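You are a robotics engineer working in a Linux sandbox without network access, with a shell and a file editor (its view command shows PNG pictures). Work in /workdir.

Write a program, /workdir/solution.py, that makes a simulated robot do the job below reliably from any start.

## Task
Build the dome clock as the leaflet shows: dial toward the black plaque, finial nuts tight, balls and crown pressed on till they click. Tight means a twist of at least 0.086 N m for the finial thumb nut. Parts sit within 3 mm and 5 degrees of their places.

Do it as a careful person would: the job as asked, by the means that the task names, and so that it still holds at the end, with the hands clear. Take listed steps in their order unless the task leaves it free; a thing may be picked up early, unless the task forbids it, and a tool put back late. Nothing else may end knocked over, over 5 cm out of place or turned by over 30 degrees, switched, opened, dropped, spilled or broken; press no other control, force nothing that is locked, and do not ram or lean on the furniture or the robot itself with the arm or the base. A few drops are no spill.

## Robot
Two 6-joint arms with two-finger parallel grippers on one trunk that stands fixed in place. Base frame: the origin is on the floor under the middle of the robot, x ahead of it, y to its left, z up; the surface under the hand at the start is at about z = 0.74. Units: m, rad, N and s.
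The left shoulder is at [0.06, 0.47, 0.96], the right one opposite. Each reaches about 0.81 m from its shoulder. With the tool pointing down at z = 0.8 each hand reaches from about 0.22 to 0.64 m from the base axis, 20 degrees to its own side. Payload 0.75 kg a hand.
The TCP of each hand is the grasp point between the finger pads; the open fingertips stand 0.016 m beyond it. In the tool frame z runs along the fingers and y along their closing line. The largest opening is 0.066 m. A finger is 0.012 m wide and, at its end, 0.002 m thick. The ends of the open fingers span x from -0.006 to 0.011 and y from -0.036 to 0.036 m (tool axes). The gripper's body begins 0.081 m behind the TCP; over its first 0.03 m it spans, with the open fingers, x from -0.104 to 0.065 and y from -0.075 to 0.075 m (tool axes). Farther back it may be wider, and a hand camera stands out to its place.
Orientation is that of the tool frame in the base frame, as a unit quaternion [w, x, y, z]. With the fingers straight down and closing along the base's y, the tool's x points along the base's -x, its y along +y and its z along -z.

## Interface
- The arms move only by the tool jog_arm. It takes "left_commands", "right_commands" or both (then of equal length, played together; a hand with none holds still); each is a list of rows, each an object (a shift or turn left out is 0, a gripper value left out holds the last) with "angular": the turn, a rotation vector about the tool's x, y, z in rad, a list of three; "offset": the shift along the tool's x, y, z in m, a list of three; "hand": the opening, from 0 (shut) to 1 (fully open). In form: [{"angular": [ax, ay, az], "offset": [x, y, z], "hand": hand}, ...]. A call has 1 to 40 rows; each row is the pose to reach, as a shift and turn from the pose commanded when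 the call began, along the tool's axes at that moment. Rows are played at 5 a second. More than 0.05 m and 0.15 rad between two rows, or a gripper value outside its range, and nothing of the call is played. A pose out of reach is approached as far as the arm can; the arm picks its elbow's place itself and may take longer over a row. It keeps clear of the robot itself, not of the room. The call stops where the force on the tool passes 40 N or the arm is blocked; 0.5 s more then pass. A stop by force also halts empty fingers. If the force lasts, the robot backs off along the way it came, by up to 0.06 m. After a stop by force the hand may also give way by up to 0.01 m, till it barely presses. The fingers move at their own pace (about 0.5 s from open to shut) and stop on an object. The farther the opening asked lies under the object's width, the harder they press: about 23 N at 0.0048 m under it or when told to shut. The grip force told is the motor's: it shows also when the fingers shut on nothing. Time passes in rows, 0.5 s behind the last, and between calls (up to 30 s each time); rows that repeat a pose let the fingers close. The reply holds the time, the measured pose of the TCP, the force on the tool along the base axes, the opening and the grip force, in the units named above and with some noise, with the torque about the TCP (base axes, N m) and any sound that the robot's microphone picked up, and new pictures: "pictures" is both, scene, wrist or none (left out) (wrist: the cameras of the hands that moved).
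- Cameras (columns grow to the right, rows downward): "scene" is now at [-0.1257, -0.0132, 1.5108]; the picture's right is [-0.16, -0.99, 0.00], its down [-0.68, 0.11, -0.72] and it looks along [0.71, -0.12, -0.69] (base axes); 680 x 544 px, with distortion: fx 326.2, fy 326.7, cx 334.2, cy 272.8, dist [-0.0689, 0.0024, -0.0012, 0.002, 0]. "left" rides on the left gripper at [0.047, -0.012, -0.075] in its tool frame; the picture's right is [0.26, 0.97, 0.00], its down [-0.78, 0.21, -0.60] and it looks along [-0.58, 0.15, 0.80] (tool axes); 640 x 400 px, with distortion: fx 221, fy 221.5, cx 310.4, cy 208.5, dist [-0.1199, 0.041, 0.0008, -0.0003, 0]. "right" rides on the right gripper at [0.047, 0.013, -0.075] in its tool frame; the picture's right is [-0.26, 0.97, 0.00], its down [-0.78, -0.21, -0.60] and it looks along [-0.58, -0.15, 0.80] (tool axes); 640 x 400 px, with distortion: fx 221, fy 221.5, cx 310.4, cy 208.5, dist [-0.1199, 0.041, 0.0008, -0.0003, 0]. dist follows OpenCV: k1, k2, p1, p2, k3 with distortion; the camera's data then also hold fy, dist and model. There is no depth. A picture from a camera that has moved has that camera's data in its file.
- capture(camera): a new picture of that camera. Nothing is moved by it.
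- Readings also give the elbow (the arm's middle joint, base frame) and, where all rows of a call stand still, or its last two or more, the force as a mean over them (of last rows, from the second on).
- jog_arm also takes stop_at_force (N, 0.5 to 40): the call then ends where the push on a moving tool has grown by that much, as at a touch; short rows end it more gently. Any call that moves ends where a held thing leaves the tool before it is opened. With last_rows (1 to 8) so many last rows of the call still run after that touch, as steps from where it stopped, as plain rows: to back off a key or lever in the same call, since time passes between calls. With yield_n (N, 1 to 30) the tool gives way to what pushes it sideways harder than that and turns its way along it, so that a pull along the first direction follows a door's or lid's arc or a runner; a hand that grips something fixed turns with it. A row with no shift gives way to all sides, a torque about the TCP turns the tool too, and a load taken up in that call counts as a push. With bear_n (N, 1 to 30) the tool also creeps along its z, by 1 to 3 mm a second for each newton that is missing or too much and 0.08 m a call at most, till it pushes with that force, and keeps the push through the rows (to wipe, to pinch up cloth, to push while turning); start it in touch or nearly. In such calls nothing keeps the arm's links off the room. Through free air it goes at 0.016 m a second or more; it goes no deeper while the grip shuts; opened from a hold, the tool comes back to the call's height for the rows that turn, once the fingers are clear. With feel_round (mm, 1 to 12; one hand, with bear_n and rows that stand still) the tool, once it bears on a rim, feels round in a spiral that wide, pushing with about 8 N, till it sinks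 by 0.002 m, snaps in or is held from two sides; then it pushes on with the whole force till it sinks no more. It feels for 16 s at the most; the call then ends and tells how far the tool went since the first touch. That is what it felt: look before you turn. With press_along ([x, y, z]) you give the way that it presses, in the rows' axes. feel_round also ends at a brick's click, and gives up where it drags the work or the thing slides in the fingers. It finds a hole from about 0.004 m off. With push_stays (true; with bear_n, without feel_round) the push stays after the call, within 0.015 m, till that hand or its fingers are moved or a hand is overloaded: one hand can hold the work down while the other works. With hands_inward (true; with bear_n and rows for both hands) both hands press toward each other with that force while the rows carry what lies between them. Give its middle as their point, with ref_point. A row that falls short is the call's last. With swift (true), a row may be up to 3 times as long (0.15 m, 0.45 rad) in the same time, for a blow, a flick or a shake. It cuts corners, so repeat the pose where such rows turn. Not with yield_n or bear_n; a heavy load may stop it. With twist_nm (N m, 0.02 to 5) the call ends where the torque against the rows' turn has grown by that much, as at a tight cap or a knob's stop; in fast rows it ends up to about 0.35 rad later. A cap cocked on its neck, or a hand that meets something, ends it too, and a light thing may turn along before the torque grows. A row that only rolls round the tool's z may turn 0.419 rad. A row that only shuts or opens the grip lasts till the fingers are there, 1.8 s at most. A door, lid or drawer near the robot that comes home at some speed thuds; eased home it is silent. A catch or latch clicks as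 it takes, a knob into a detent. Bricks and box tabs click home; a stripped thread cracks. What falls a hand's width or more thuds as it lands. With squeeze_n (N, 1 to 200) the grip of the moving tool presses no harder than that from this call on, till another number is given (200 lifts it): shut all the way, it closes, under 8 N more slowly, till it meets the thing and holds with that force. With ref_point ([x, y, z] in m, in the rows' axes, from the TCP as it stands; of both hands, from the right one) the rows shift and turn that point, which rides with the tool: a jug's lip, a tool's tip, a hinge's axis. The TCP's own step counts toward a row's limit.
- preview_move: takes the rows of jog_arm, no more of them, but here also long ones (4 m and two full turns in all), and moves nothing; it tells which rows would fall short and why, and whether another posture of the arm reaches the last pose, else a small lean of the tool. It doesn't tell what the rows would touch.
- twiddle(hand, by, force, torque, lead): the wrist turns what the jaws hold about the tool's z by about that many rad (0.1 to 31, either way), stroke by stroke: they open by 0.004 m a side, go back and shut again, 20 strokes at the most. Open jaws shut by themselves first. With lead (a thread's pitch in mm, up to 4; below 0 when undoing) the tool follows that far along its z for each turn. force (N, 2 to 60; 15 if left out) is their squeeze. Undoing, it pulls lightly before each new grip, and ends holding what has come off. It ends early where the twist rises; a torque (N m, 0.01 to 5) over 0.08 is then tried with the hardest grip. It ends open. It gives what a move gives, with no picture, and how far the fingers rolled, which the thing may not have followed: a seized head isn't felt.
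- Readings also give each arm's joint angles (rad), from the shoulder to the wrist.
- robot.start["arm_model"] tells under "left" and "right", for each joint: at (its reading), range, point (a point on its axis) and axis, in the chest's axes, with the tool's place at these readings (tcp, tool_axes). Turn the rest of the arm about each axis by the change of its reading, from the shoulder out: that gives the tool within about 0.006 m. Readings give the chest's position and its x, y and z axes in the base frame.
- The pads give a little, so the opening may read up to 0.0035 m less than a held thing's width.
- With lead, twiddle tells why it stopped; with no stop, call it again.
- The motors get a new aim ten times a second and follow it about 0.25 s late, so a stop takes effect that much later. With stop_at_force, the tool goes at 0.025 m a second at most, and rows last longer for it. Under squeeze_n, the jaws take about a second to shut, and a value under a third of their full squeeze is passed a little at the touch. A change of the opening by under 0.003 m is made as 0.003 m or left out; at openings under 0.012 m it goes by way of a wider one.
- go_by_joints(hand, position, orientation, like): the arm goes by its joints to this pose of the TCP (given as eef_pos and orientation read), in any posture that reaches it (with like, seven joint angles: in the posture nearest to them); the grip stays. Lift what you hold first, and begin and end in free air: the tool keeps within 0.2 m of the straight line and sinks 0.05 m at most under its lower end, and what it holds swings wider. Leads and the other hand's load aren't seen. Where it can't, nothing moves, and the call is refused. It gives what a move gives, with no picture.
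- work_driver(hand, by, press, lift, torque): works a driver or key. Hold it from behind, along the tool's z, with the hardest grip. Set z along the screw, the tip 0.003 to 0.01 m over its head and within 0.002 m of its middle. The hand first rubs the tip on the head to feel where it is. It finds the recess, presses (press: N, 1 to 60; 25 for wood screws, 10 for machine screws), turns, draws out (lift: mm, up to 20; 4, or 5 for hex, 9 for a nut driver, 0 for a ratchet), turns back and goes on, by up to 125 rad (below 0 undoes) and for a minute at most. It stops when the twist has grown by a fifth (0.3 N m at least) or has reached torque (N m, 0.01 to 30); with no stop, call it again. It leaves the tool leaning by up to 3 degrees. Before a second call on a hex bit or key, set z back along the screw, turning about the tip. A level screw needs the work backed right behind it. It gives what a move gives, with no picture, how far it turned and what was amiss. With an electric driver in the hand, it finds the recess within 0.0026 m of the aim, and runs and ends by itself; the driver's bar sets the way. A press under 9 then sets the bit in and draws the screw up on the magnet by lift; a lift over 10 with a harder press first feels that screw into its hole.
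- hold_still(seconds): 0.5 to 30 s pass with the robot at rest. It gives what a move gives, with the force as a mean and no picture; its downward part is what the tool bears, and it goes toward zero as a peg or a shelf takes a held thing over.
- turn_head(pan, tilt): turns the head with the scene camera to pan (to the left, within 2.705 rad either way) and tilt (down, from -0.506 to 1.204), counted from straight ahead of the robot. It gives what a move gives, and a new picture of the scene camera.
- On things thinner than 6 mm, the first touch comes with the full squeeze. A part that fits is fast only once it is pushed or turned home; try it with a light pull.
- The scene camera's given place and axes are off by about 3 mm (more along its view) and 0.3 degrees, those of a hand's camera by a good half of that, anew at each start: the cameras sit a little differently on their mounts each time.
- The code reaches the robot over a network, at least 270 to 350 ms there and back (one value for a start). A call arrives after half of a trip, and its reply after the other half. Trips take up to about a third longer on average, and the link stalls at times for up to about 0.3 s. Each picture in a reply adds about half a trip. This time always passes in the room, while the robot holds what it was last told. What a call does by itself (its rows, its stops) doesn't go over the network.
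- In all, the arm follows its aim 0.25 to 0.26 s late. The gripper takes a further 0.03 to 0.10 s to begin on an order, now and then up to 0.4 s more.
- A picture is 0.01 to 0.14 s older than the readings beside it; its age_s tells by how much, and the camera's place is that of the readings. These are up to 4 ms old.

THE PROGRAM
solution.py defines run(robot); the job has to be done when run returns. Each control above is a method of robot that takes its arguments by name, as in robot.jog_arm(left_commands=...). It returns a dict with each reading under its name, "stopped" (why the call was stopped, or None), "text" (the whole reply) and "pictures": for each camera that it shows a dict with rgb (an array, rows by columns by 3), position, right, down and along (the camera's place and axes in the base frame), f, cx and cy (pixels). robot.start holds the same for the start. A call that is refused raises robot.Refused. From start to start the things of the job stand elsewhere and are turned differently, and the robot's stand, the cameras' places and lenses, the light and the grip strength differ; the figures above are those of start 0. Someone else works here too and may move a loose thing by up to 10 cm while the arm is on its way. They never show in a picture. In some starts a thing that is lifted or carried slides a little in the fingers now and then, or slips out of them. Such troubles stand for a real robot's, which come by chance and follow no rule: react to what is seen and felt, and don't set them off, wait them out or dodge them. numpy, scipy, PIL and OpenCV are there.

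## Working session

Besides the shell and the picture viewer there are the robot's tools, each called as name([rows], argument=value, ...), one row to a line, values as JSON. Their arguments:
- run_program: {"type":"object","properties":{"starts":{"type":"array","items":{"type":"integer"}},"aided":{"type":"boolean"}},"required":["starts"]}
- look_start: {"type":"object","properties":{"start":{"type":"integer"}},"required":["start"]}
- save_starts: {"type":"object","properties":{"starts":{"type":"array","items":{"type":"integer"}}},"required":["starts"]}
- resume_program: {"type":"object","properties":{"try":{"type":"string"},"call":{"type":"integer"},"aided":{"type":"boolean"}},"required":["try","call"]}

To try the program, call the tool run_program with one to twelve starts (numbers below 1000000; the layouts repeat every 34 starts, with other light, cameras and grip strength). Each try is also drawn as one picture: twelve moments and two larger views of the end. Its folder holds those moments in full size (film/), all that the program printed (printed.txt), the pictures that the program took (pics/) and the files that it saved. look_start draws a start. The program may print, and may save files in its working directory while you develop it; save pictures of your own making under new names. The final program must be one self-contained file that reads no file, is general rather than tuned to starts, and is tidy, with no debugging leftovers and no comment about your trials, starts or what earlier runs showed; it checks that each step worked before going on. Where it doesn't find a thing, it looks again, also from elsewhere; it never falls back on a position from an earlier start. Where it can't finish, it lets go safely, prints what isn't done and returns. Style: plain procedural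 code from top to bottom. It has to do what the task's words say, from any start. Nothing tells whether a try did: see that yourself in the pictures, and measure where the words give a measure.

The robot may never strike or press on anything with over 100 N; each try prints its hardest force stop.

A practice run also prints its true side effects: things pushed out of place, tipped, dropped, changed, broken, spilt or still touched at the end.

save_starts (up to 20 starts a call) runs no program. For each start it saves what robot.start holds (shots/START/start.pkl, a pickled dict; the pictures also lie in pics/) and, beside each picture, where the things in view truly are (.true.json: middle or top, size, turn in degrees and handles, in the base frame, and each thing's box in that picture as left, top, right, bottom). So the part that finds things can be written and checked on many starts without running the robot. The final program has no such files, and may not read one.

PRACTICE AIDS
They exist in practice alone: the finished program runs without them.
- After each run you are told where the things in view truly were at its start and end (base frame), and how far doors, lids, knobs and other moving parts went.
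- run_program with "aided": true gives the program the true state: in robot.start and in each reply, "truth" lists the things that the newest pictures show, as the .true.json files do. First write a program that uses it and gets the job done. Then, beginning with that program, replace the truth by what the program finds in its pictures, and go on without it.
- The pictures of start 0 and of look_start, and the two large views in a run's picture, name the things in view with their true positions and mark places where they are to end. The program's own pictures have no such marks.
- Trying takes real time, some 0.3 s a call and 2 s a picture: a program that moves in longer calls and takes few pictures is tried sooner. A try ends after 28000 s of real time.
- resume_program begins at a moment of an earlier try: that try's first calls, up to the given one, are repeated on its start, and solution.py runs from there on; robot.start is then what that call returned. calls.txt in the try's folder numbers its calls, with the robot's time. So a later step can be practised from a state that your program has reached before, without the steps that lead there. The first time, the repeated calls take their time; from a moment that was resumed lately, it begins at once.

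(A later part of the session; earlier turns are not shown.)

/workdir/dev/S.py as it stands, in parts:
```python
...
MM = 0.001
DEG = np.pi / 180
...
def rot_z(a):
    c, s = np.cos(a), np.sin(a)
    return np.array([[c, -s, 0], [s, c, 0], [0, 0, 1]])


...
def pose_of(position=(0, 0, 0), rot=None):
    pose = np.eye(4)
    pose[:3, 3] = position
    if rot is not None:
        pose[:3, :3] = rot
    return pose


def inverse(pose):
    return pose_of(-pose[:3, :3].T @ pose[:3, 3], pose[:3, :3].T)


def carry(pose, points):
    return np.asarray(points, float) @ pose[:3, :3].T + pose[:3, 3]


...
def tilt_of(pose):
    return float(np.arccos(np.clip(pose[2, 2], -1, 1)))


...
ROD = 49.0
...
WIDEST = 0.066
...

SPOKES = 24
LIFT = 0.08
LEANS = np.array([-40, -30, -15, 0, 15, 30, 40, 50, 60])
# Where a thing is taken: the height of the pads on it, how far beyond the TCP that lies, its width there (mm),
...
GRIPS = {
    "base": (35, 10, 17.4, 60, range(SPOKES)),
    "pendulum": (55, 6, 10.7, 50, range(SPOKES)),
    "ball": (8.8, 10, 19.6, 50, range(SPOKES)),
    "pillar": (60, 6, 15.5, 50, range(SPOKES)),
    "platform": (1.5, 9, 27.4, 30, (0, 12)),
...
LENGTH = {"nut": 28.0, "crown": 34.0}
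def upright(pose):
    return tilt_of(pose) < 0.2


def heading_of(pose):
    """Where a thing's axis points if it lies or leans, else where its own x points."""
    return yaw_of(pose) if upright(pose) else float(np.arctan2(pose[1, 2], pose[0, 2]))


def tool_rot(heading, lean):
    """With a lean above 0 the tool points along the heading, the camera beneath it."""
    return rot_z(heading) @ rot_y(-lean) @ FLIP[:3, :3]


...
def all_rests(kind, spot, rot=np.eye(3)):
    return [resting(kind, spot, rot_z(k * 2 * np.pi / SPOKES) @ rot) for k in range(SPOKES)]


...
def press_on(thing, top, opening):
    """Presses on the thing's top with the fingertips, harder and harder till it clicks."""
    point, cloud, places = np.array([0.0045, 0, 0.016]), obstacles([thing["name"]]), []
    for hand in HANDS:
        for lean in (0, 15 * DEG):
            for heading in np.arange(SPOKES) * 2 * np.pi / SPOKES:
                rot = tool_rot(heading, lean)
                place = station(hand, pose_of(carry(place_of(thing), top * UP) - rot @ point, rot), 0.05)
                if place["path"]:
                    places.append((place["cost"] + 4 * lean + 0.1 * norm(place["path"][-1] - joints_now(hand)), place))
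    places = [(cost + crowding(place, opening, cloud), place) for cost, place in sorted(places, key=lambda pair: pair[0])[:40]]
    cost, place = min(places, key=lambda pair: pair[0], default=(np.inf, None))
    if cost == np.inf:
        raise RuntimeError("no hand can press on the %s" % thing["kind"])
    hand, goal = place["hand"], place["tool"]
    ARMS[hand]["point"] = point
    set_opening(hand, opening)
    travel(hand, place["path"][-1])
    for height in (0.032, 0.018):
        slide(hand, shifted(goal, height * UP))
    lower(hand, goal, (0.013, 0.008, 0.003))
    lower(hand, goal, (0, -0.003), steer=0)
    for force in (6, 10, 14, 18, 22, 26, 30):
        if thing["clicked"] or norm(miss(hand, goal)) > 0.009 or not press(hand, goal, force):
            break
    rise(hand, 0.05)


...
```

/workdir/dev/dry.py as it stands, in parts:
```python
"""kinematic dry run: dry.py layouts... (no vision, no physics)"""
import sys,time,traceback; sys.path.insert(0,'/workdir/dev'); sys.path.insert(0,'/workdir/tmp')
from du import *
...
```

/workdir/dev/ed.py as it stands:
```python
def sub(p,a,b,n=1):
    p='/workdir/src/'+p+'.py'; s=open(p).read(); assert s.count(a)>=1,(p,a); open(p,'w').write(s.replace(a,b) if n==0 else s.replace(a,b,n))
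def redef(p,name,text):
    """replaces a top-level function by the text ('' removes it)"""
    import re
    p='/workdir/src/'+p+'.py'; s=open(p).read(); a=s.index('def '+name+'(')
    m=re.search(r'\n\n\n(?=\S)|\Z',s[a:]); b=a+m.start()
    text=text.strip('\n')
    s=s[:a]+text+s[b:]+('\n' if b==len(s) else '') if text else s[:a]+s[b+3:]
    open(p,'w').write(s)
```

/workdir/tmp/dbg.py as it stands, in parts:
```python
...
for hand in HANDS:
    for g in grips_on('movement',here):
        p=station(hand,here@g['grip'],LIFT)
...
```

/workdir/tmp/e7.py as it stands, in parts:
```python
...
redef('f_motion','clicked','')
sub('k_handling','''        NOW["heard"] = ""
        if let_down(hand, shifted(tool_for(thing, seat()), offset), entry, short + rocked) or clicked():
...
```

```bash
cd /workdir; cat > tmp/e8.py <<'E'
import sys; sys.path.insert(0,'/workdir/dev')
from ed import *
redef('h_grips','grips_on','''
def pinches_on(kind, pose):
    """Where the fingers may close on the thing: the heading's spoke, the point, its depth, the width (mm) and a cost.

    They close level and across the thing's axis, or at need along it. The base is taken by its socket, or by the
    socket and a rod together; the movement at need by its collar, a platform on the bare table with the very tips.
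    """
    height, depth, width, _, spokes = GRIPS[kind]
    point, across = (0, 0, height), (SPOKES // 4, 3 * SPOKES // 4)
    if kind == "ball":
        return [(spoke, point, depth, width, 6 * (np.sin(tilt_of(pose)) * np.sin(spoke * SPOKE)) ** 2) for spoke in spokes]
    pinches = [(spoke, point, depth, width, 0.0) for spoke in (spokes if upright(pose) else (0, SPOKES // 2))]
    if kind in LENGTH and not upright(pose):
        pinches += [(spoke, (0, 0, LENGTH[kind] / 2), depth, LENGTH[kind], 2.0) for spoke in across]
    elif kind == "base":
        pinches += [(spoke, (side * (ROD + 2 - width / 2) / 2, 0, height), depth, ROD + 2 + width / 2, 0.0)
                    for spoke in across for side in (-1, 1)]
    elif kind == "movement" and upright(pose):
        pinches += [(spoke, (0, 0, 68), 10.5, 14, 12.0) for spoke in range(0, SPOKES, 2)]
    elif kind == "platform":
        pinches += [(spoke, (0, 0, 1.2), 16, width, 2.0) for spoke in spokes]
    return pinches


def grips_on(kind, pose):
    """The grips that could take the thing where it is."""
    grips = []
    for lean in LEANS[np.abs(LEANS) <= GRIPS[kind][3]] * DEG:
        for spoke, point, depth, width, cost in pinches_on(kind, pose):
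            rot = tool_rot(heading_of(pose) + spoke * SPOKE, lean)
            pad = MM * np.array([4.7 + 1.5 * np.sin(lean), 0, depth + 2 * abs(np.sin(lean))])
            if kind == "nut" and upright(pose) and lean == 0:
                pad[0] = 1 * MM  # near the axis that the wrist rolls about
            tool = pose_of(carry(pose, MM * np.array(point)) - rot @ pad, rot)
            grips.append({"grip": inverse(pose) @ tool, "pad": pad, "width": width * MM, "cost": cost,
                          "opening": min(WIDEST, (width + 13) * MM)})
    return grips
''')
sub('h_grips','SPOKES = 24\n','SPOKES = 24\nSPOKE = 2 * np.pi / SPOKES\n')
sub('h_grips','rot_z(k * 2 * np.pi / SPOKES) @ rot','rot_z(k * SPOKE) @ rot')
sub('k_handling','np.arange(SPOKES) * 2 * np.pi / SPOKES','np.arange(SPOKES) * SPOKE')
E
python tmp/e8.py; cd dev; python -c "import du,H"; (timeout 560 python dry.py 4 0 1 2 3 5 6 7 8 9 10 11 12 13 14 15 16 > ../tmp/d1.txt 2>&1 &) ; timeout 560 python dry.py $(seq 17 33); sleep 5; cat ../tmp/d1.txt
```

```text
17 ok sim 1551 cpu [3, 0, 6, 0, 1, 0, 3, 0, 0, 0, 0] downs 3 drags 1 maxc 3.5 [0.38 0.  ] 84
18 ok sim 1608 cpu [6, 0, 7, 0, 1, 0, 3, 1, 1, 0, 0] downs 4 drags 1 maxc 4.5 [0.31 0.  ] -102
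19 ok sim 1639 cpu [9, 0, 7, 0, 1, 0, 3, 0, 1, 0, 0] downs 5 drags 1 maxc 3.1 [0.31 0.01] 66
20 ok sim 1638 cpu [9, 0, 6, 0, 1, 0, 12, 1, 1, 0, 0] downs 5 drags 1 maxc 3.5 [0.3  0.01] 77
21 ok sim 1555 cpu [2, 1, 8, 0, 1, 0, 9, 1, 1, 0, 0] downs 3 drags 1 maxc 3.6 [ 0.31 -0.01] 125
22 ok sim 1686 cpu [5, 0, 6, 0, 1, 0, 6, 4, 1, 0, 0] downs 5 drags 1 maxc 3.6 [0.38 0.  ] 91
23 ok sim 1547 cpu [2, 0, 7, 0, 1, 0, 4, 1, 1, 0, 0] downs 3 drags 1 maxc 2.9 [ 0.33 -0.01] 107
24 ok sim 1679 cpu [7, 0, 6, 0, 1, 0, 5, 0, 1, 0, 0] downs 5 drags 2 maxc 2.7 [0.39 0.  ] -82
25 ok sim 1669 cpu [4, 0, 11, 0, 1, 0, 3, 0, 0, 0, 0] downs 5 drags 1 maxc 3.3 [ 0.3  -0.03] 147
26 ok sim 1463 cpu [5, 0, 6, 0, 1, 1, 3, 1, 0, 0, 0] downs 1 drags 1 maxc 2.6 [ 0.33 -0.01] -76
27 ok sim 1602 cpu [5, 1, 6, 0, 1, 0, 4, 0, 2, 1, 0] downs 3 drags 2 maxc 2.6 [ 0.32 -0.01] -78
28 ok sim 1646 cpu [5, 0, 8, 0, 1, 1, 4, 3, 0, 0, 0] downs 5 drags 1 maxc 3.3 [0.33 0.  ] -85
29 ok sim 1453 cpu [1, 0, 6, 0, 1, 0, 3, 1, 1, 0, 0] downs 2 drags 0 maxc 3.5 [0.32 0.02] -80
30 ok sim 1559 cpu [3, 0, 7, 0, 1, 0, 2, 0, 3, 0, 0] downs 2 drags 1 maxc 3.2 [0.39 0.  ] -85
31 ok sim 1570 cpu [5, 0, 8, 0, 1, 0, 8, 0, 0, 0, 0] downs 3 drags 1 maxc 2.7 [0.3 0. ] -86
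32 ok sim 1722 cpu [6, 0, 6, 0, 1, 0, 3, 1, 3, 0, 0] downs 5 drags 1 maxc 2.8 [0.31 0.01] 78
33 ok sim 1655 cpu [4, 0, 6, 0, 1, 0, 5, 0, 1, 0, 0] downs 5 drags 1 maxc 3.3 [0.32 0.01] 65
4 FAIL the movement: no hand can bring the movement to its place sim 1505 cpu [4, 0, 12, 0, 1, 0, 2] downs 4 drags 1 maxc 3.1 [ 0.31 -0.01] 116
0 ok sim 1758 cpu [12, 0, 5, 0, 1, 0, 3, 1, 0, 0, 0] downs 6 drags 2 maxc 5.7 [0.38 0.  ] -88
1 ok sim 1605 cpu [7, 0, 7, 0, 1, 0, 4, 1, 0, 0, 0] downs 4 drags 1 maxc 3.1 [0.32 0.01] -108
2 ok sim 1723 cpu [8, 0, 6, 0, 1, 1, 7, 3, 0, 0, 0] downs 6 drags 1 maxc 3.5 [0.39 0.  ] 86
3 ok sim 1445 cpu [5, 0, 6, 0, 1, 0, 5, 1, 0, 0, 0] downs 2 drags 0 maxc 4.5 [ 0.34 -0.01] 99
5 ok sim 1683 cpu [3, 0, 5, 0, 0, 0, 4, 21, 0, 0, 0] downs 5 drags 1 maxc 13.3 [ 0.38 -0.01] -75
6 ok sim 1562 cpu [4, 0, 6, 0, 1, 0, 3, 1, 0, 0, 0] downs 3 drags 1 maxc 3.3 [0.34 0.  ] 88
7 ok sim 1514 cpu [6, 0, 6, 0, 1, 0, 2, 0, 1, 0, 0] downs 3 drags 1 maxc 3.7 [0.32 0.02] -130
8 ok sim 1657 cpu [7, 0, 6, 0, 1, 1, 6, 0, 2, 0, 0] downs 5 drags 1 maxc 3.1 [ 0.31 -0.01] -56
9 ok sim 1559 cpu [4, 1, 7, 0, 1, 0, 3, 1, 1, 0, 0] downs 3 drags 1 maxc 3.4 [ 0.3  -0.03] 151
10 ok sim 1535 cpu [8, 0, 8, 0, 1, 0, 4, 1, 3, 1, 0] downs 3 drags 1 maxc 3.6 [0.33 0.01] -114
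11 ok sim 1608 cpu [8, 0, 7, 0, 1, 1, 6, 1, 0, 0, 0] downs 5 drags 1 maxc 2.7 [0.34 0.  ] -90
12 ok sim 1548 cpu [4, 0, 7, 0, 1, 1, 9, 0, 0, 0, 0] downs 3 drags 1 maxc 3.3 [ 0.35 -0.01] 112
13 ok sim 1693 cpu [4, 0, 7, 0, 1, 0, 9, 0, 2, 0, 0] downs 6 drags 1 maxc 2.7 [0.33 0.01] 71
14 ok sim 1654 cpu [4, 0, 6, 0, 1, 0, 4, 1, 1, 0, 0] downs 5 drags 1 maxc 3.7 [0.31 0.  ] -98
```

```bash
cd /workdir; ls; wc -l src/*.py; cat solution.py; cat dev/H.py
```

```text
dev
pics
runs
shots
solution.py
src
start0
tmp
   188 src/a_geometry.py
    85 src/b_arm.py
    93 src/c_parts.py
   247 src/d_vision.py
   249 src/e_world.py
   206 src/f_motion.py
   166 src/g_planning.py
   193 src/h_grips.py
   305 src/i_finding.py
   313 src/j_looking.py
   300 src/k_handling.py
   456 src/l_steps.py
    61 src/m_run.py
  2862 total
import sys; sys.path.insert(0,'/workdir/dev')
from H import *
@guarded
def run(robot):
    job(attempts=5)
"""dev harness: logs every call, keeps replies (pictures included) for later."""
import sys, time, traceback, os
sys.path.insert(0,'/workdir/dev')
from du import *
import S
L={'f':None,'n':0,'replies':[],'tag':'','t0':0,'depth':0}
def say(*a,show=False):
    print(*a,file=L['f'],flush=True)
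    if show: print(*a)
def tag(t): L['tag']=t; say('##',t)
def brief(r,h):
    p=S.true_pose(h,read_joints(r,h),read_pose(r,h))
    return f"{h[0].upper()} {np.round(p[:3,3]*1000,1)} F{r[h+'_wrist_force']} T{r[h+'_wrist_torque']} w{r[h+'_gripper_width']*1000:.1f} g{r[h+'_gripper_force']}"
class Proxy:
    def __init__(s,robot): s.robot=robot; s.start=robot.start; s.Refused=robot.Refused
    def __getattr__(s,control):
        def call(**a):
            try: r=getattr(s.robot,control)(**a)
            except s.robot.Refused as e:
                say('REFUSED',control,str(e)[:150]); L['n']+=L.get('count_refused',0); raise
            L['n']+=1
            h=a.get('hand') or ('left' if 'left_commands' in a else 'right' if 'right_commands' in a else None)
            extra=[l for l in r['text'].split('\n') if l and not l.startswith(('left_','right_','chest','head','time')) and 'joints allow' not in l]
            opts={k:v for k,v in a.items() if not k.endswith('commands') and k not in('hand','position','orientation','like') and v!='none'}
            say(f"{L['n']:4d} {r.get('time',0):6.1f}/{time.time()-L['t0']:.0f} {control[:6]}{len(a.get(str(h)+'_commands',[]))}",brief(r,h) if h and h+'_eef_pos' in r else '',opts or '',r['stopped'] or '',extra or '')
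            k=dict(r,tag=L['tag'],n=L['n'],errors={c:e.copy() for c,e in S.ERRORS.items()},args=a); k.pop('text')
            if r.get('pictures'):
                k['things']={t['name']:(t['kind'],t['where'],S.place_of(t)) for t in S.THINGS.values()}
                k['pictures']={c:dict(p,rgb=cv2.imencode('.jpg',p['rgb'][...,::-1],[cv2.IMWRITE_JPEG_QUALITY,97,cv2.IMWRITE_JPEG_SAMPLING_FACTOR,cv2.IMWRITE_JPEG_SAMPLING_FACTOR_444])[1]) for c,p in r['pictures'].items()}
            L['replies'].append(k); L['time']=r.get('time',L.get('time',0))
            if r.get('truth'): L['truth']=r['truth']
            return r
        return call
def short(x):
    if isinstance(x,dict):
        if 'name' in x: return x['name']
        if 'cost' in x and 'hand' in x:
            t=x.get('take',{}).get('tool'); u=x.get('set',{}).get('tool')
            return f"<{x['hand'][0]} c{x['cost']:.1f}"+''.join(f" lean{tilt_of(p@FLIP)/DEG:.0f}" for p in (t,u) if p is not None)+'>'
        if 'camera' in x: return 'view'+str(x.get('seen',''))
        return 'dict'
    if isinstance(x,np.ndarray): return str(np.round(x[:3,3]*1000,1))+f'y{yaw_of(x)/DEG:.1f}t{tilt_of(x)/DEG:.1f}' if x.shape==(4,4) else str(np.round(x,4)) if x.size<7 else 'arr'
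    if isinstance(x,(list,tuple)): return str(list(x)) if all(isinstance(y,str) for y in x) else f'[{len(x)}]'
    if isinstance(x,float): return f'{x:.4f}'
    return '' if callable(x) else str(x)
def trace(name,after=None,before=True):
    f=getattr(S,name)
    def g(*a,**k):
        if before: say('>',name,*[short(x) for x in a])
        out=f(*a,**k)
        if after: say('<',name,after(out,*a))
        return out
    setattr(S,name,g)
def state(names=None): return '; '.join(f"{t['name']}:{t['where'][0]} {short(place_of(t))}" for t in S.THINGS.values() if names is None or t['name'] in names)
def begin(robot,n=0):
    robot=Proxy(robot)
    L.update(f=open('log.txt','w'),n=n,replies=[],t0=time.time())
    S.NOW.update(robot=robot,reply=robot.start)
    for h in HANDS: S.ARMS[h]['aim']=read_pose(robot.start,h)
    L['replies'].append(dict(robot.start,tag='start',n=n))
    S.print=lambda *a: say('!!',L['n'],*a,show=True)
    for n in ('take','set_down','seat_part','leave','drag','settle_base','tighten','take_stock','stand_back','search','preview','bring'): trace(n)
    trace('sits',lambda o,*a:o,False); trace('dome_is_home',lambda o:f"{o} {short(S.THINGS['dome']['mount'])}",False)
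    trace('press_on',lambda o,t,*a:t['clicked']); trace('examine_ball',lambda o,n:state([n])); trace('ball_pose',lambda o,*a:f'{short(o[0])} {o[1]:.2f}',False); trace('examine',lambda o,*a:short(place_of(o)))
    trace('check_front',lambda o,n:state([n])); trace('front_evidence',lambda o,*a:'%.2f'%o,False)
    trace('notice',lambda o,*a:' '.join(x.replace(' ','') for x in o),False)
    trace('measure_held',lambda o,t,*a:f"{o} {short(t['in_hand'])}",False)
    trace('find',lambda o,n,v:state(n),False); trace('find_turn',lambda o,t,*a:f"{o} {short(place_of(t))}",False)
    trace('refit',lambda o,t,*a:f"{o} {short(place_of(t))}",False); trace('find_rods',lambda o,*a:state(['base']),False)
    trace('let_down',lambda o,h,g,e,s:f"{o} miss {np.round(miss(h,g)*1e3,1)} short {s*1e3:.1f} q3 {joints_now(h)[2]:.2f}"); trace('lower',lambda o,h,g,*a:f"{o} miss {np.round(miss(h,g)*1e3,1)}",False)
    return robot
def end():
    pickle.dump(L['replies'],open('log.pkl','wb')); say('calls %d sim %.0f real %.0f'%(L['n'],L.get('time',0),time.time()-L['t0']),show=True)
STATE=('LOST','THINGS','STAYS','DOUBT','ERRORS','ARMS','ROOM','COLOUR_GAIN')
def checkpoint(name):
    pickle.dump((L['n'],{k:getattr(S,k) for k in STATE}),open(f'ck_{name}.pkl','wb')); say('CHECKPOINT',name,L['n'],'|',state())
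def restore(path):
    n,d=pickle.load(open(path,'rb')); L['n']=n
    for k,v in d.items():
        o=getattr(S,k)
        if isinstance(o,list): o[:]=v
        else: o.clear(); o.update(v)
def guarded(f):
    def run(robot):
        robot=begin(robot)
        try: f(robot)
        except Exception: say(traceback.format_exc()[-700:],show=True)
        finally: end()
    return run
def job(first=0,last=99,attempts=None):
    if attempts: S.ATTEMPTS=attempts
    for k,(title,step) in enumerate(S.STEPS):
        if first<=k<=last:
            tag(title)
            if not S.carry_out(title,step):
                say('FAILED at',title,show=True); checkpoint('fail'); return
            checkpoint(str(k))
def replies(run):
    R=pickle.load(open(glob.glob(f'/workdir/runs/{run}*/log.pkl')[0],'rb'))
    return {r['n']:r for r in R}
def view_at(R,n,cam=None,errors=True):
    r=R[n]; cam=cam or list(r['pictures'])[0]; p=r['pictures'][cam]
    if p['rgb'].ndim<3: p['rgb']=cv2.imdecode(p['rgb'],1)[...,::-1]
    if errors and 'errors' in r:
        for c,e in r['errors'].items(): S.ERRORS[c]=e.copy()
    v=view_of(r,cam); v['n']=n; v['tag']=r['tag']; v['things']=r.get('things'); return v
def ori(az,lean=0): return rot_z(az*DEG)@rot_y(-lean*DEG)@FLIP[:3,:3]
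def true(*names):
    for t in L.get('truth',[]):
        if NAMES.get(t['name']) in names: say('   TRUE',t['name'],t['centre'],'yaw',t['yaw'],'tilt',t['tilt'],t['foot_top_z'])
```

```bash
cd /workdir; cat src/a_geometry.py src/b_arm.py src/c_parts.py
```

```text
"""Builds the dome clock: base, pendulum, balls, pillars, platform, nuts, movement, crown, dome."""
from itertools import product

import cv2
import numpy as np
from scipy import ndimage
from scipy.optimize import linear_sum_assignment
from scipy.spatial import ConvexHull, KDTree
from scipy.spatial.transform import Rotation

TABLE = 0.74
MM = 0.001
DEG = np.pi / 180
UP = np.array([0.0, 0.0, 1.0])
HANDS = ("left", "right")

# ---------------------------------------------------------------- poses


def rot_x(a):
    c, s = np.cos(a), np.sin(a)
    return np.array([[1, 0, 0], [0, c, -s], [0, s, c]])


def rot_y(a):
    c, s = np.cos(a), np.sin(a)
    return np.array([[c, 0, s], [0, 1, 0], [-s, 0, c]])


def rot_z(a):
    c, s = np.cos(a), np.sin(a)
    return np.array([[c, -s, 0], [s, c, 0], [0, 0, 1]])


def rot_of(vector):
    return cv2.Rodrigues(np.array(vector, float))[0]


def vector_of(rot):
    return Rotation.from_matrix(rot).as_rotvec()


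def unit(v):
    return v / np.maximum(np.linalg.norm(v, axis=-1, keepdims=True), 1e-12)


def norm(v):
    return float(np.dot(v, v)) ** 0.5


def wrap(angle, period=2 * np.pi):
    return (angle + period / 2) % period - period / 2


def rot_between(a, b):
    """The shortest turn that takes direction a to direction b."""
    axis = np.cross(a, b)
    if norm(axis) < 1e-9:
        return np.eye(3) if a @ b > 0 else rot_of(np.pi * unit(np.cross(a, [0.6, 0.48, 0.64])))
    return rot_of(unit(axis) * np.arctan2(norm(axis), a @ b))


def pose_of(position=(0, 0, 0), rot=None):
    pose = np.eye(4)
    pose[:3, 3] = position
    if rot is not None:
        pose[:3, :3] = rot
    return pose


def inverse(pose):
    return pose_of(-pose[:3, :3].T @ pose[:3, 3], pose[:3, :3].T)


def carry(pose, points):
    return np.asarray(points, float) @ pose[:3, :3].T + pose[:3, 3]


def shifted(pose, shift):
    return pose_of(pose[:3, 3] + shift, pose[:3, :3])


def twisted(pose, twist):
    """The pose shifted by twist[:3] and turned about its own origin by twist[3:], in base axes."""
    return pose_of(pose[:3, 3] + twist[:3], rot_of(twist[3:]) @ pose[:3, :3])


def twist_between(a, b):
    return np.r_[b[:3, 3] - a[:3, 3], vector_of(b[:3, :3] @ a[:3, :3].T)]


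def between(a, b, share):
    return twisted(a, twist_between(a, b) * share)


def spun(pose, angle):
    return pose @ pose_of(rot=rot_z(angle))


def levelled(pose):
    return pose_of(pose[:3, 3], rot_between(pose[:3, 2], UP) @ pose[:3, :3])


def yaw_of(pose):
    return float(np.arctan2(pose[1, 0], pose[0, 0]))


def tilt_of(pose):
    return float(np.arccos(np.clip(pose[2, 2], -1, 1)))


def gap(a, b):
    """The level distance between two poses."""
    return norm(a[:2, 3] - b[:2, 3])


# ---------------------------------------------------------------- bodies made of convex pieces (sizes in mm)


def turned_piece(profile, at=(0, 0), sides=24):
    """Corners of a convex lathe shape; the profile lists (radius, height)."""
    a = np.arange(sides) * 2 * np.pi / sides
    grow = 2 / (1 + np.cos(np.pi / sides))
    return MM * np.vstack([np.c_[at[0] + grow * r * np.cos(a), at[1] + grow * r * np.sin(a), np.full(sides, z)]
                           for r, z in profile])


def box_piece(xs, ys, zs):
    return MM * np.array([[x, y, z] for x in xs for y in ys for z in zs], float)


def block_of(cloud):
    """A convex piece for clearance checks: its corners and the planes of its faces and of its bounding box."""
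    hull = ConvexHull(cloud)
    box = np.c_[np.r_[np.eye(3), -np.eye(3)], np.r_[-cloud.max(0), cloud.min(0)]]
    planes = np.vstack([hull.equations, box])
    distinct = np.unique(np.round(planes[:, :3] * 4), axis=0, return_index=True)[1]
    return {"corners": cloud[hull.vertices], "planes": planes[distinct], "low": cloud.min(0), "high": cloud.max(0)}


def body_of(*pieces):
    """Edges of the pieces, each with the normals of its two faces."""
    ends, normals, owner, corners = [], [], [], []
    for number, cloud in enumerate(pieces):
        hull = ConvexHull(cloud)
        face = np.repeat(np.arange(len(hull.simplices)), 3)
        other = hull.neighbors.ravel()
        pair = np.stack([np.roll(hull.simplices, -1, 1).ravel(), np.roll(hull.simplices, -2, 1).ravel()], 1)
        both = np.stack([hull.equations[face, :3], hull.equations[other, :3]], 1)
        keep = (face < other) & ((both[:, 0] * both[:, 1]).sum(1) < 1 - 1e-7)
        ends.append(cloud[pair[keep]])
        normals.append(both[keep])
        owner.append(np.full(keep.sum(), number))
        corners.append(cloud[hull.vertices])
    every = np.vstack(corners)
    middle = (every.min(0) + every.max(0)) / 2
    return {"ends": np.vstack(ends), "normals": np.vstack(normals), "owner": np.concatenate(owner),
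            "corners": corners, "middle": middle, "radius": float(np.linalg.norm(every - middle, axis=1).max())}


def sight_planes(body, eye):
    """The edges that outline each piece as seen from the eye, and the planes through them and the eye."""
    facing = np.einsum("ekj,ej->ek", body["normals"], eye - body["ends"][:, 0]) > 0
    rim = facing[:, 0] != facing[:, 1]
    ends, owner = body["ends"][rim], body["owner"][rim]
    planes = unit(np.cross(ends[:, 0] - eye, ends[:, 1] - eye))
    inner = np.array([c.mean(0) for c in body["corners"]])[owner]
    planes *= -np.sign((planes * (inner - eye)).sum(1))[:, None]
    return ends, planes, owner


def angle_outside(rays, planes, owner):
    """For each ray and piece, the angle by which the ray misses the piece (below 0: it hits)."""
    return np.maximum.reduceat(rays @ planes.T, np.flatnonzero(np.diff(owner, prepend=-1)), axis=1)


def outline(body, eye, step, margin):
    """Points along the body's outline, 'step' rad apart, with the edge's direction and the way out."""
    ends, planes, owner = sight_planes(body, eye)
    length = np.linalg.norm(unit(ends[:, 1] - eye) - unit(ends[:, 0] - eye), axis=1)
    total = np.cumsum(length)
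    at = np.arange(step / 2, total[-1], step)
    edge = np.searchsorted(total, at)
    along = ends[edge, 1] - ends[edge, 0]
    points = ends[edge, 1] - along * ((total[edge] - at) / length[edge])[:, None]
    free = angle_outside(unit(points - eye) + planes[edge] * margin, planes, owner).min(1) > 0.7 * margin
    return points[free], unit(along[free]), planes[edge][free]


# ---------------------------------------------------------------- the arms' kinematics

SHOULDER = {"left": np.array([0.06, 0.47, 0.96]), "right": np.array([0.06, -0.47, 0.96])}
MIRROR = {"left": -1.0, "right": 1.0}
UPPER_ARM = np.array([0.06, 0.0, 0.3])
FOREARM = 0.3
HAND_LENGTH = 0.2
JOINT_LOW = np.array([-3.054, -1.815, 0.035, -3.054, -1.832, -3.054])
JOINT_HIGH = np.array([3.054, 1.221, 3.106, 3.054, 2.199, 3.054])
MOUNT = {"left": pose_of([0.0469, -0.0127, -0.0748], rot_of([-0.5436, -0.4188, 1.2633])),
         "right": pose_of([0.0471, 0.0121, -0.0755], rot_of([-0.4476, -0.5821, 1.7585]))}

# What calibration finds for an arm: six joint offsets, the shoulder's shift (3) and lean (2), and the
# camera's shift and turn on its mount (6). For the scene camera: its shift and turn.
ARM_SPREAD = np.array([0.009] * 3 + [0.05] * 3 + [0.004] * 3 + [0.008] * 2 + [0.002] * 3 + [0.0035] * 3)
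ERROR_SPREAD = {"left": ARM_SPREAD, "right": ARM_SPREAD, "scene": np.array([0.004] * 3 + [0.006] * 3)}
ERRORS = {name: np.zeros(len(spread)) for name, spread in ERROR_SPREAD.items()}


def links(hand, q):
    """The tool's pose, and a point and the axis of each joint."""
    s, shoulder = MIRROR[hand], SHOULDER[hand]
    waist = rot_z(s * q[0])
    upper = waist @ rot_y(q[1])
    fore = upper @ rot_y(q[2])
    rolled = fore @ rot_z(s * q[3])
    tool = rolled @ rot_y(q[4]) @ rot_z(s * q[5])
    elbow = shoulder + upper @ UPPER_ARM
    wrist = elbow + FOREARM * fore[:, 2]
    return (pose_of(wrist + HAND_LENGTH * tool[:, 2], tool),
            np.array([shoulder, shoulder, elbow, wrist, wrist, wrist]),
            np.array([s * UP, waist[:, 1], waist[:, 1], s * fore[:, 2], rolled[:, 1], s * tool[:, 2]]))


def tool_at(hand, q):
    return links(hand, q)[0]


def joints_for(hand, pose, near=None):
    """Joint angles (elbow up) for a tool pose, or None; of the two wrist postures the one nearer to 'near'."""
    s = MIRROR[hand]
    w = pose[:3, 3] - HAND_LENGTH * pose[:3, 2] - SHOULDER[hand]
    upper = norm(UPPER_ARM)
    cosine = (w @ w - upper ** 2 - FOREARM ** 2) / (2 * upper * FOREARM)
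    if abs(cosine) > 1:
        return None
    bend, crook, heading = np.arccos(cosine), np.arctan2(UPPER_ARM[0], UPPER_ARM[2]), np.arctan2(w[1], w[0])
    lift = np.arctan2(np.hypot(w[0], w[1]), w[2]) - np.arctan2(FOREARM * np.sin(bend), upper + FOREARM * cosine) - crook
    m = (rot_z(heading) @ rot_y(lift + bend + crook)).T @ pose[:3, :3]
    q = np.array([s * heading, lift, bend + crook, s * np.arctan2(m[1, 2], m[0, 2]),
                  np.arccos(np.clip(m[2, 2], -1, 1)), s * np.arctan2(m[2, 1], -m[2, 0])])
    flipped = np.r_[q[:3], wrap(q[3] + np.pi), -q[4], wrap(q[5] + np.pi)]
    roll = 0.0 if near is None else near[3]
    return q if abs(q[3] - roll) <= abs(flipped[3] - roll) else flipped


def read_joints(reply, hand):
    return np.array(reply[hand + "_joint angles"])[[0, 1, 3, 4, 5, 6]]


def read_pose(reply, hand):
    w, x, y, z = reply[hand + "_orientation"]
    return pose_of(reply[hand + "_eef_pos"], Rotation.from_quat([x, y, z, w]).as_matrix())


def shoulder_error(hand):
    shoulder = pose_of(SHOULDER[hand])
    return twisted(shoulder, np.r_[ERRORS[hand][6:11], 0]) @ inverse(shoulder)


def true_tool(hand, q):
    """Where the tool truly is when the joints read q."""
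    return shoulder_error(hand) @ tool_at(hand, q + ERRORS[hand][:6])


def true_pose(hand, q, read):
    """The same, with the finer digits of the pose that was read."""
    return true_tool(hand, q) @ inverse(tool_at(hand, q)) @ read


def true_joints(hand, pose, near=None):
    """The joint readings at which the tool truly has that pose, or None."""
    q = joints_for(hand, inverse(shoulder_error(hand)) @ pose, near)
    return None if q is None else q - ERRORS[hand][:6]


# ---------------------------------------------------------------- the parts (origin: the middle of the underside)

ROD = 49.0
ROD_TOP = 113.0
DECK = 27.7
SOCKET_TOP = 39.5
PIN_CIRCLE = 25.0


def finger_pieces(side):
    tip = [[x, side * y, 16] for x in (0, 9.5) for y in (-0.5, 2.5)]
    root = [[x, side * y, z] for x, z in ((-22, -56), (15, -42)) for y in (6, 27)]
    bulge = [[x, side * y, z] for x, z in ((16, -38), (28, -47), (28, -57), (22, -62), (-20, -62)) for y in (6.5, 27.5)]
    return [MM * np.array(tip + root, float), MM * np.array(bulge, float),
            box_piece((-14, 19), (side * 7, side * 27), (-82, -58))]


def pendulum_pieces():
    pieces = [turned_piece([(3.6, 0), (3.6, 14)], sides=12), turned_piece([(8, 14), (8, 19), (3.2, 22.5)], sides=16),
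              turned_piece([(3.1, 22), (3.1, 46)], sides=12), turned_piece([(5.5, 46), (5.5, 64)], sides=16)]
    arm = [box_piece((0, PIN_CIRCLE), (-3.3, 3.3), (14.3, 17.3)), turned_piece([(6, 14), (6, 17.3)], (PIN_CIRCLE, 0), 16),
           turned_piece([(1.9, 17), (1.9, 24)], (PIN_CIRCLE, 0), 8)]
    return pieces + [piece @ rot_z((45 + 90 * k) * DEG).T for k in range(4) for piece in arm]


def pair_of_pins(radius, low, high, spacing):
    return [turned_piece([(radius, low), (radius, high)], (side * spacing, 0), 12) for side in (-1, 1)]


def skin_of(pieces):
    """Points all over the pieces' faces, closer together on small pieces."""
    clouds = []
    for cloud in pieces:
        spacing = np.clip(np.ptp(cloud, axis=0).min() / 8, 0.002, 0.007)
        spacing = max(spacing, np.sort(np.ptp(cloud, axis=0))[1] / 30)
        points = []
        for triangle in cloud[ConvexHull(cloud).simplices]:
            count = int(np.linalg.norm(triangle - np.roll(triangle, 1, 0), axis=1).max() / spacing) + 1
            a, b = np.triu_indices(count + 1)
            points.append(np.c_[a, b - a, count - b] / count @ triangle)
        points = np.vstack(points)
        clouds.append(points[np.unique(np.round(points / spacing), axis=0, return_index=True)[1]])
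    return np.vstack(clouds)


def kind_of(features, hidden=(), turns=0):
    """A kind of thing: the bodies whose edges show (with their colour), further solid pieces, and its symmetry."""
    pieces = [piece for body, _ in features for piece in body] + list(hidden)
    return {"features": [(body_of(*body), stuff) for body, stuff in features], "solid": body_of(*pieces),
            "skin": skin_of(pieces), "hull": block_of(np.vstack(pieces)), "turns": turns}


DISC = [turned_piece([(77, 0), (77, 12.5), (72, 19.5)], sides=64), turned_piece([(62, 19), (62, 25), (60, DECK)], sides=64)]
PLAQUE = box_piece((-19.5, 19.5), (-78.7, -74), (2, 13))
DIAL = turned_piece([(31, 14), (31, 18.4)], sides=48) @ rot_x(90 * DEG).T + [0, 0, 35.5 * MM]
KINDS = {
    "base": kind_of([(DISC, "brass"), (pair_of_pins(2, ROD_TOP - 14, ROD_TOP, ROD), "pale")],
                    [PLAQUE, turned_piece([(8.7, DECK), (8.7, SOCKET_TOP)])] + pair_of_pins(2, DECK, ROD_TOP, ROD), turns=1),
    "pendulum": kind_of([(pendulum_pieces(), "brass")], turns=4),
    "ball": kind_of([([turned_piece([(10.3 * np.cos(a), 8.4 + 10.3 * np.sin(a)) for a in np.linspace(-0.95, 1.45, 12)])],
                      "brass")]),
    "pillar": kind_of([([turned_piece([(6.7, 0), (6.7, 70)]), turned_piece([(8.5, 0), (8.5, 4.5)]),
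                         turned_piece([(8.5, 65.5), (8.5, 70)])], "brass")]),
    "platform": kind_of([([box_piece((-58, 58), (-14.3, 14.3), (0, 3))], "brass"), (pair_of_pins(2.5, 3, 13, 14), "pale")],
                        turns=2),
    "nut": kind_of([([turned_piece([(8, 0), (8, 13.5), (4, 16.3)]),
                      turned_piece([(4, 16.3), (5.2, 19.3), (5.2, 20.6), (1, 28)], sides=16)], "brass")]),
    "movement": kind_of([([box_piece((-24, 24), (-14, 14), (0, 60.5)), DIAL, turned_piece([(7.2, 60), (7.2, 72)])], "works")],
                        turns=1),
    "crown": kind_of([([turned_piece([(2.5, 0), (2.5, 9)], sides=12), turned_piece([(5.6, 8.6), (5.6, 9.6), (3.8, 11.4)], sides=16),
                        turned_piece([(3.8, 11.4), (8.4, 15.3), (8.4, 24.7), (2.3, 26.8)]),
                        turned_piece([(2.3, 26.8), (2.9, 30.5), (0.4, 34)], sides=12)], "brass")]),
    "dome": kind_of([([turned_piece([(12, 208), (12, 219.7), (9.7, 222)]), turned_piece([(7.2, 199.8), (7.2, 208)]),
                       turned_piece([(15.7, 195.8), (13.5, 199.8)])], "brass")],
                    [turned_piece([(67, 0)] + [(67 * np.cos(a), 132 + 67 * np.sin(a)) for a in np.linspace(0, 1.4, 7)])]),
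    "board": kind_of([([box_piece((-115, 115), (-85, 85), (0, 8))], "wood")],
                     [box_piece((x - 4, x + 4), (33, 82), (8, 20)) for x in (-85, -15)]
                     + [turned_piece([(2, 8), (2, 15)], (x, -60), 8) for x in (-85, -28, 28)]
                     + [turned_piece([(11, 8), (11, 22)], (59, 33), 12)], turns=1),
    "block": kind_of([([box_piece((-25, 25), (-25, 25), (0, 18.6))], "wood")], turns=4),
}
FIXTURES = ("board", "block")
FINGER = {side: body_of(*finger_pieces(side)) for side in (-1, 1)}
PALM = [block_of(box_piece((-34, 30), (-76, 76), (-112, -81))), block_of(box_piece((0, 66), (-38, 38), (-125, -69))),
        block_of(box_piece((-105, 0), (-45, 45), (-165, -81))), block_of(box_piece((-45, 45), (-55, 55), (-230, -110)))]
HAND_BOX = box_piece((-105, 66), (-76, 76), (-230, 16))
FINGER_BLOCKS = {side: [block_of(piece) for piece in finger_pieces(side)] for side in (-1, 1)}


def outer_body(kind):
    return KINDS[kind]["features"][0][0]
```

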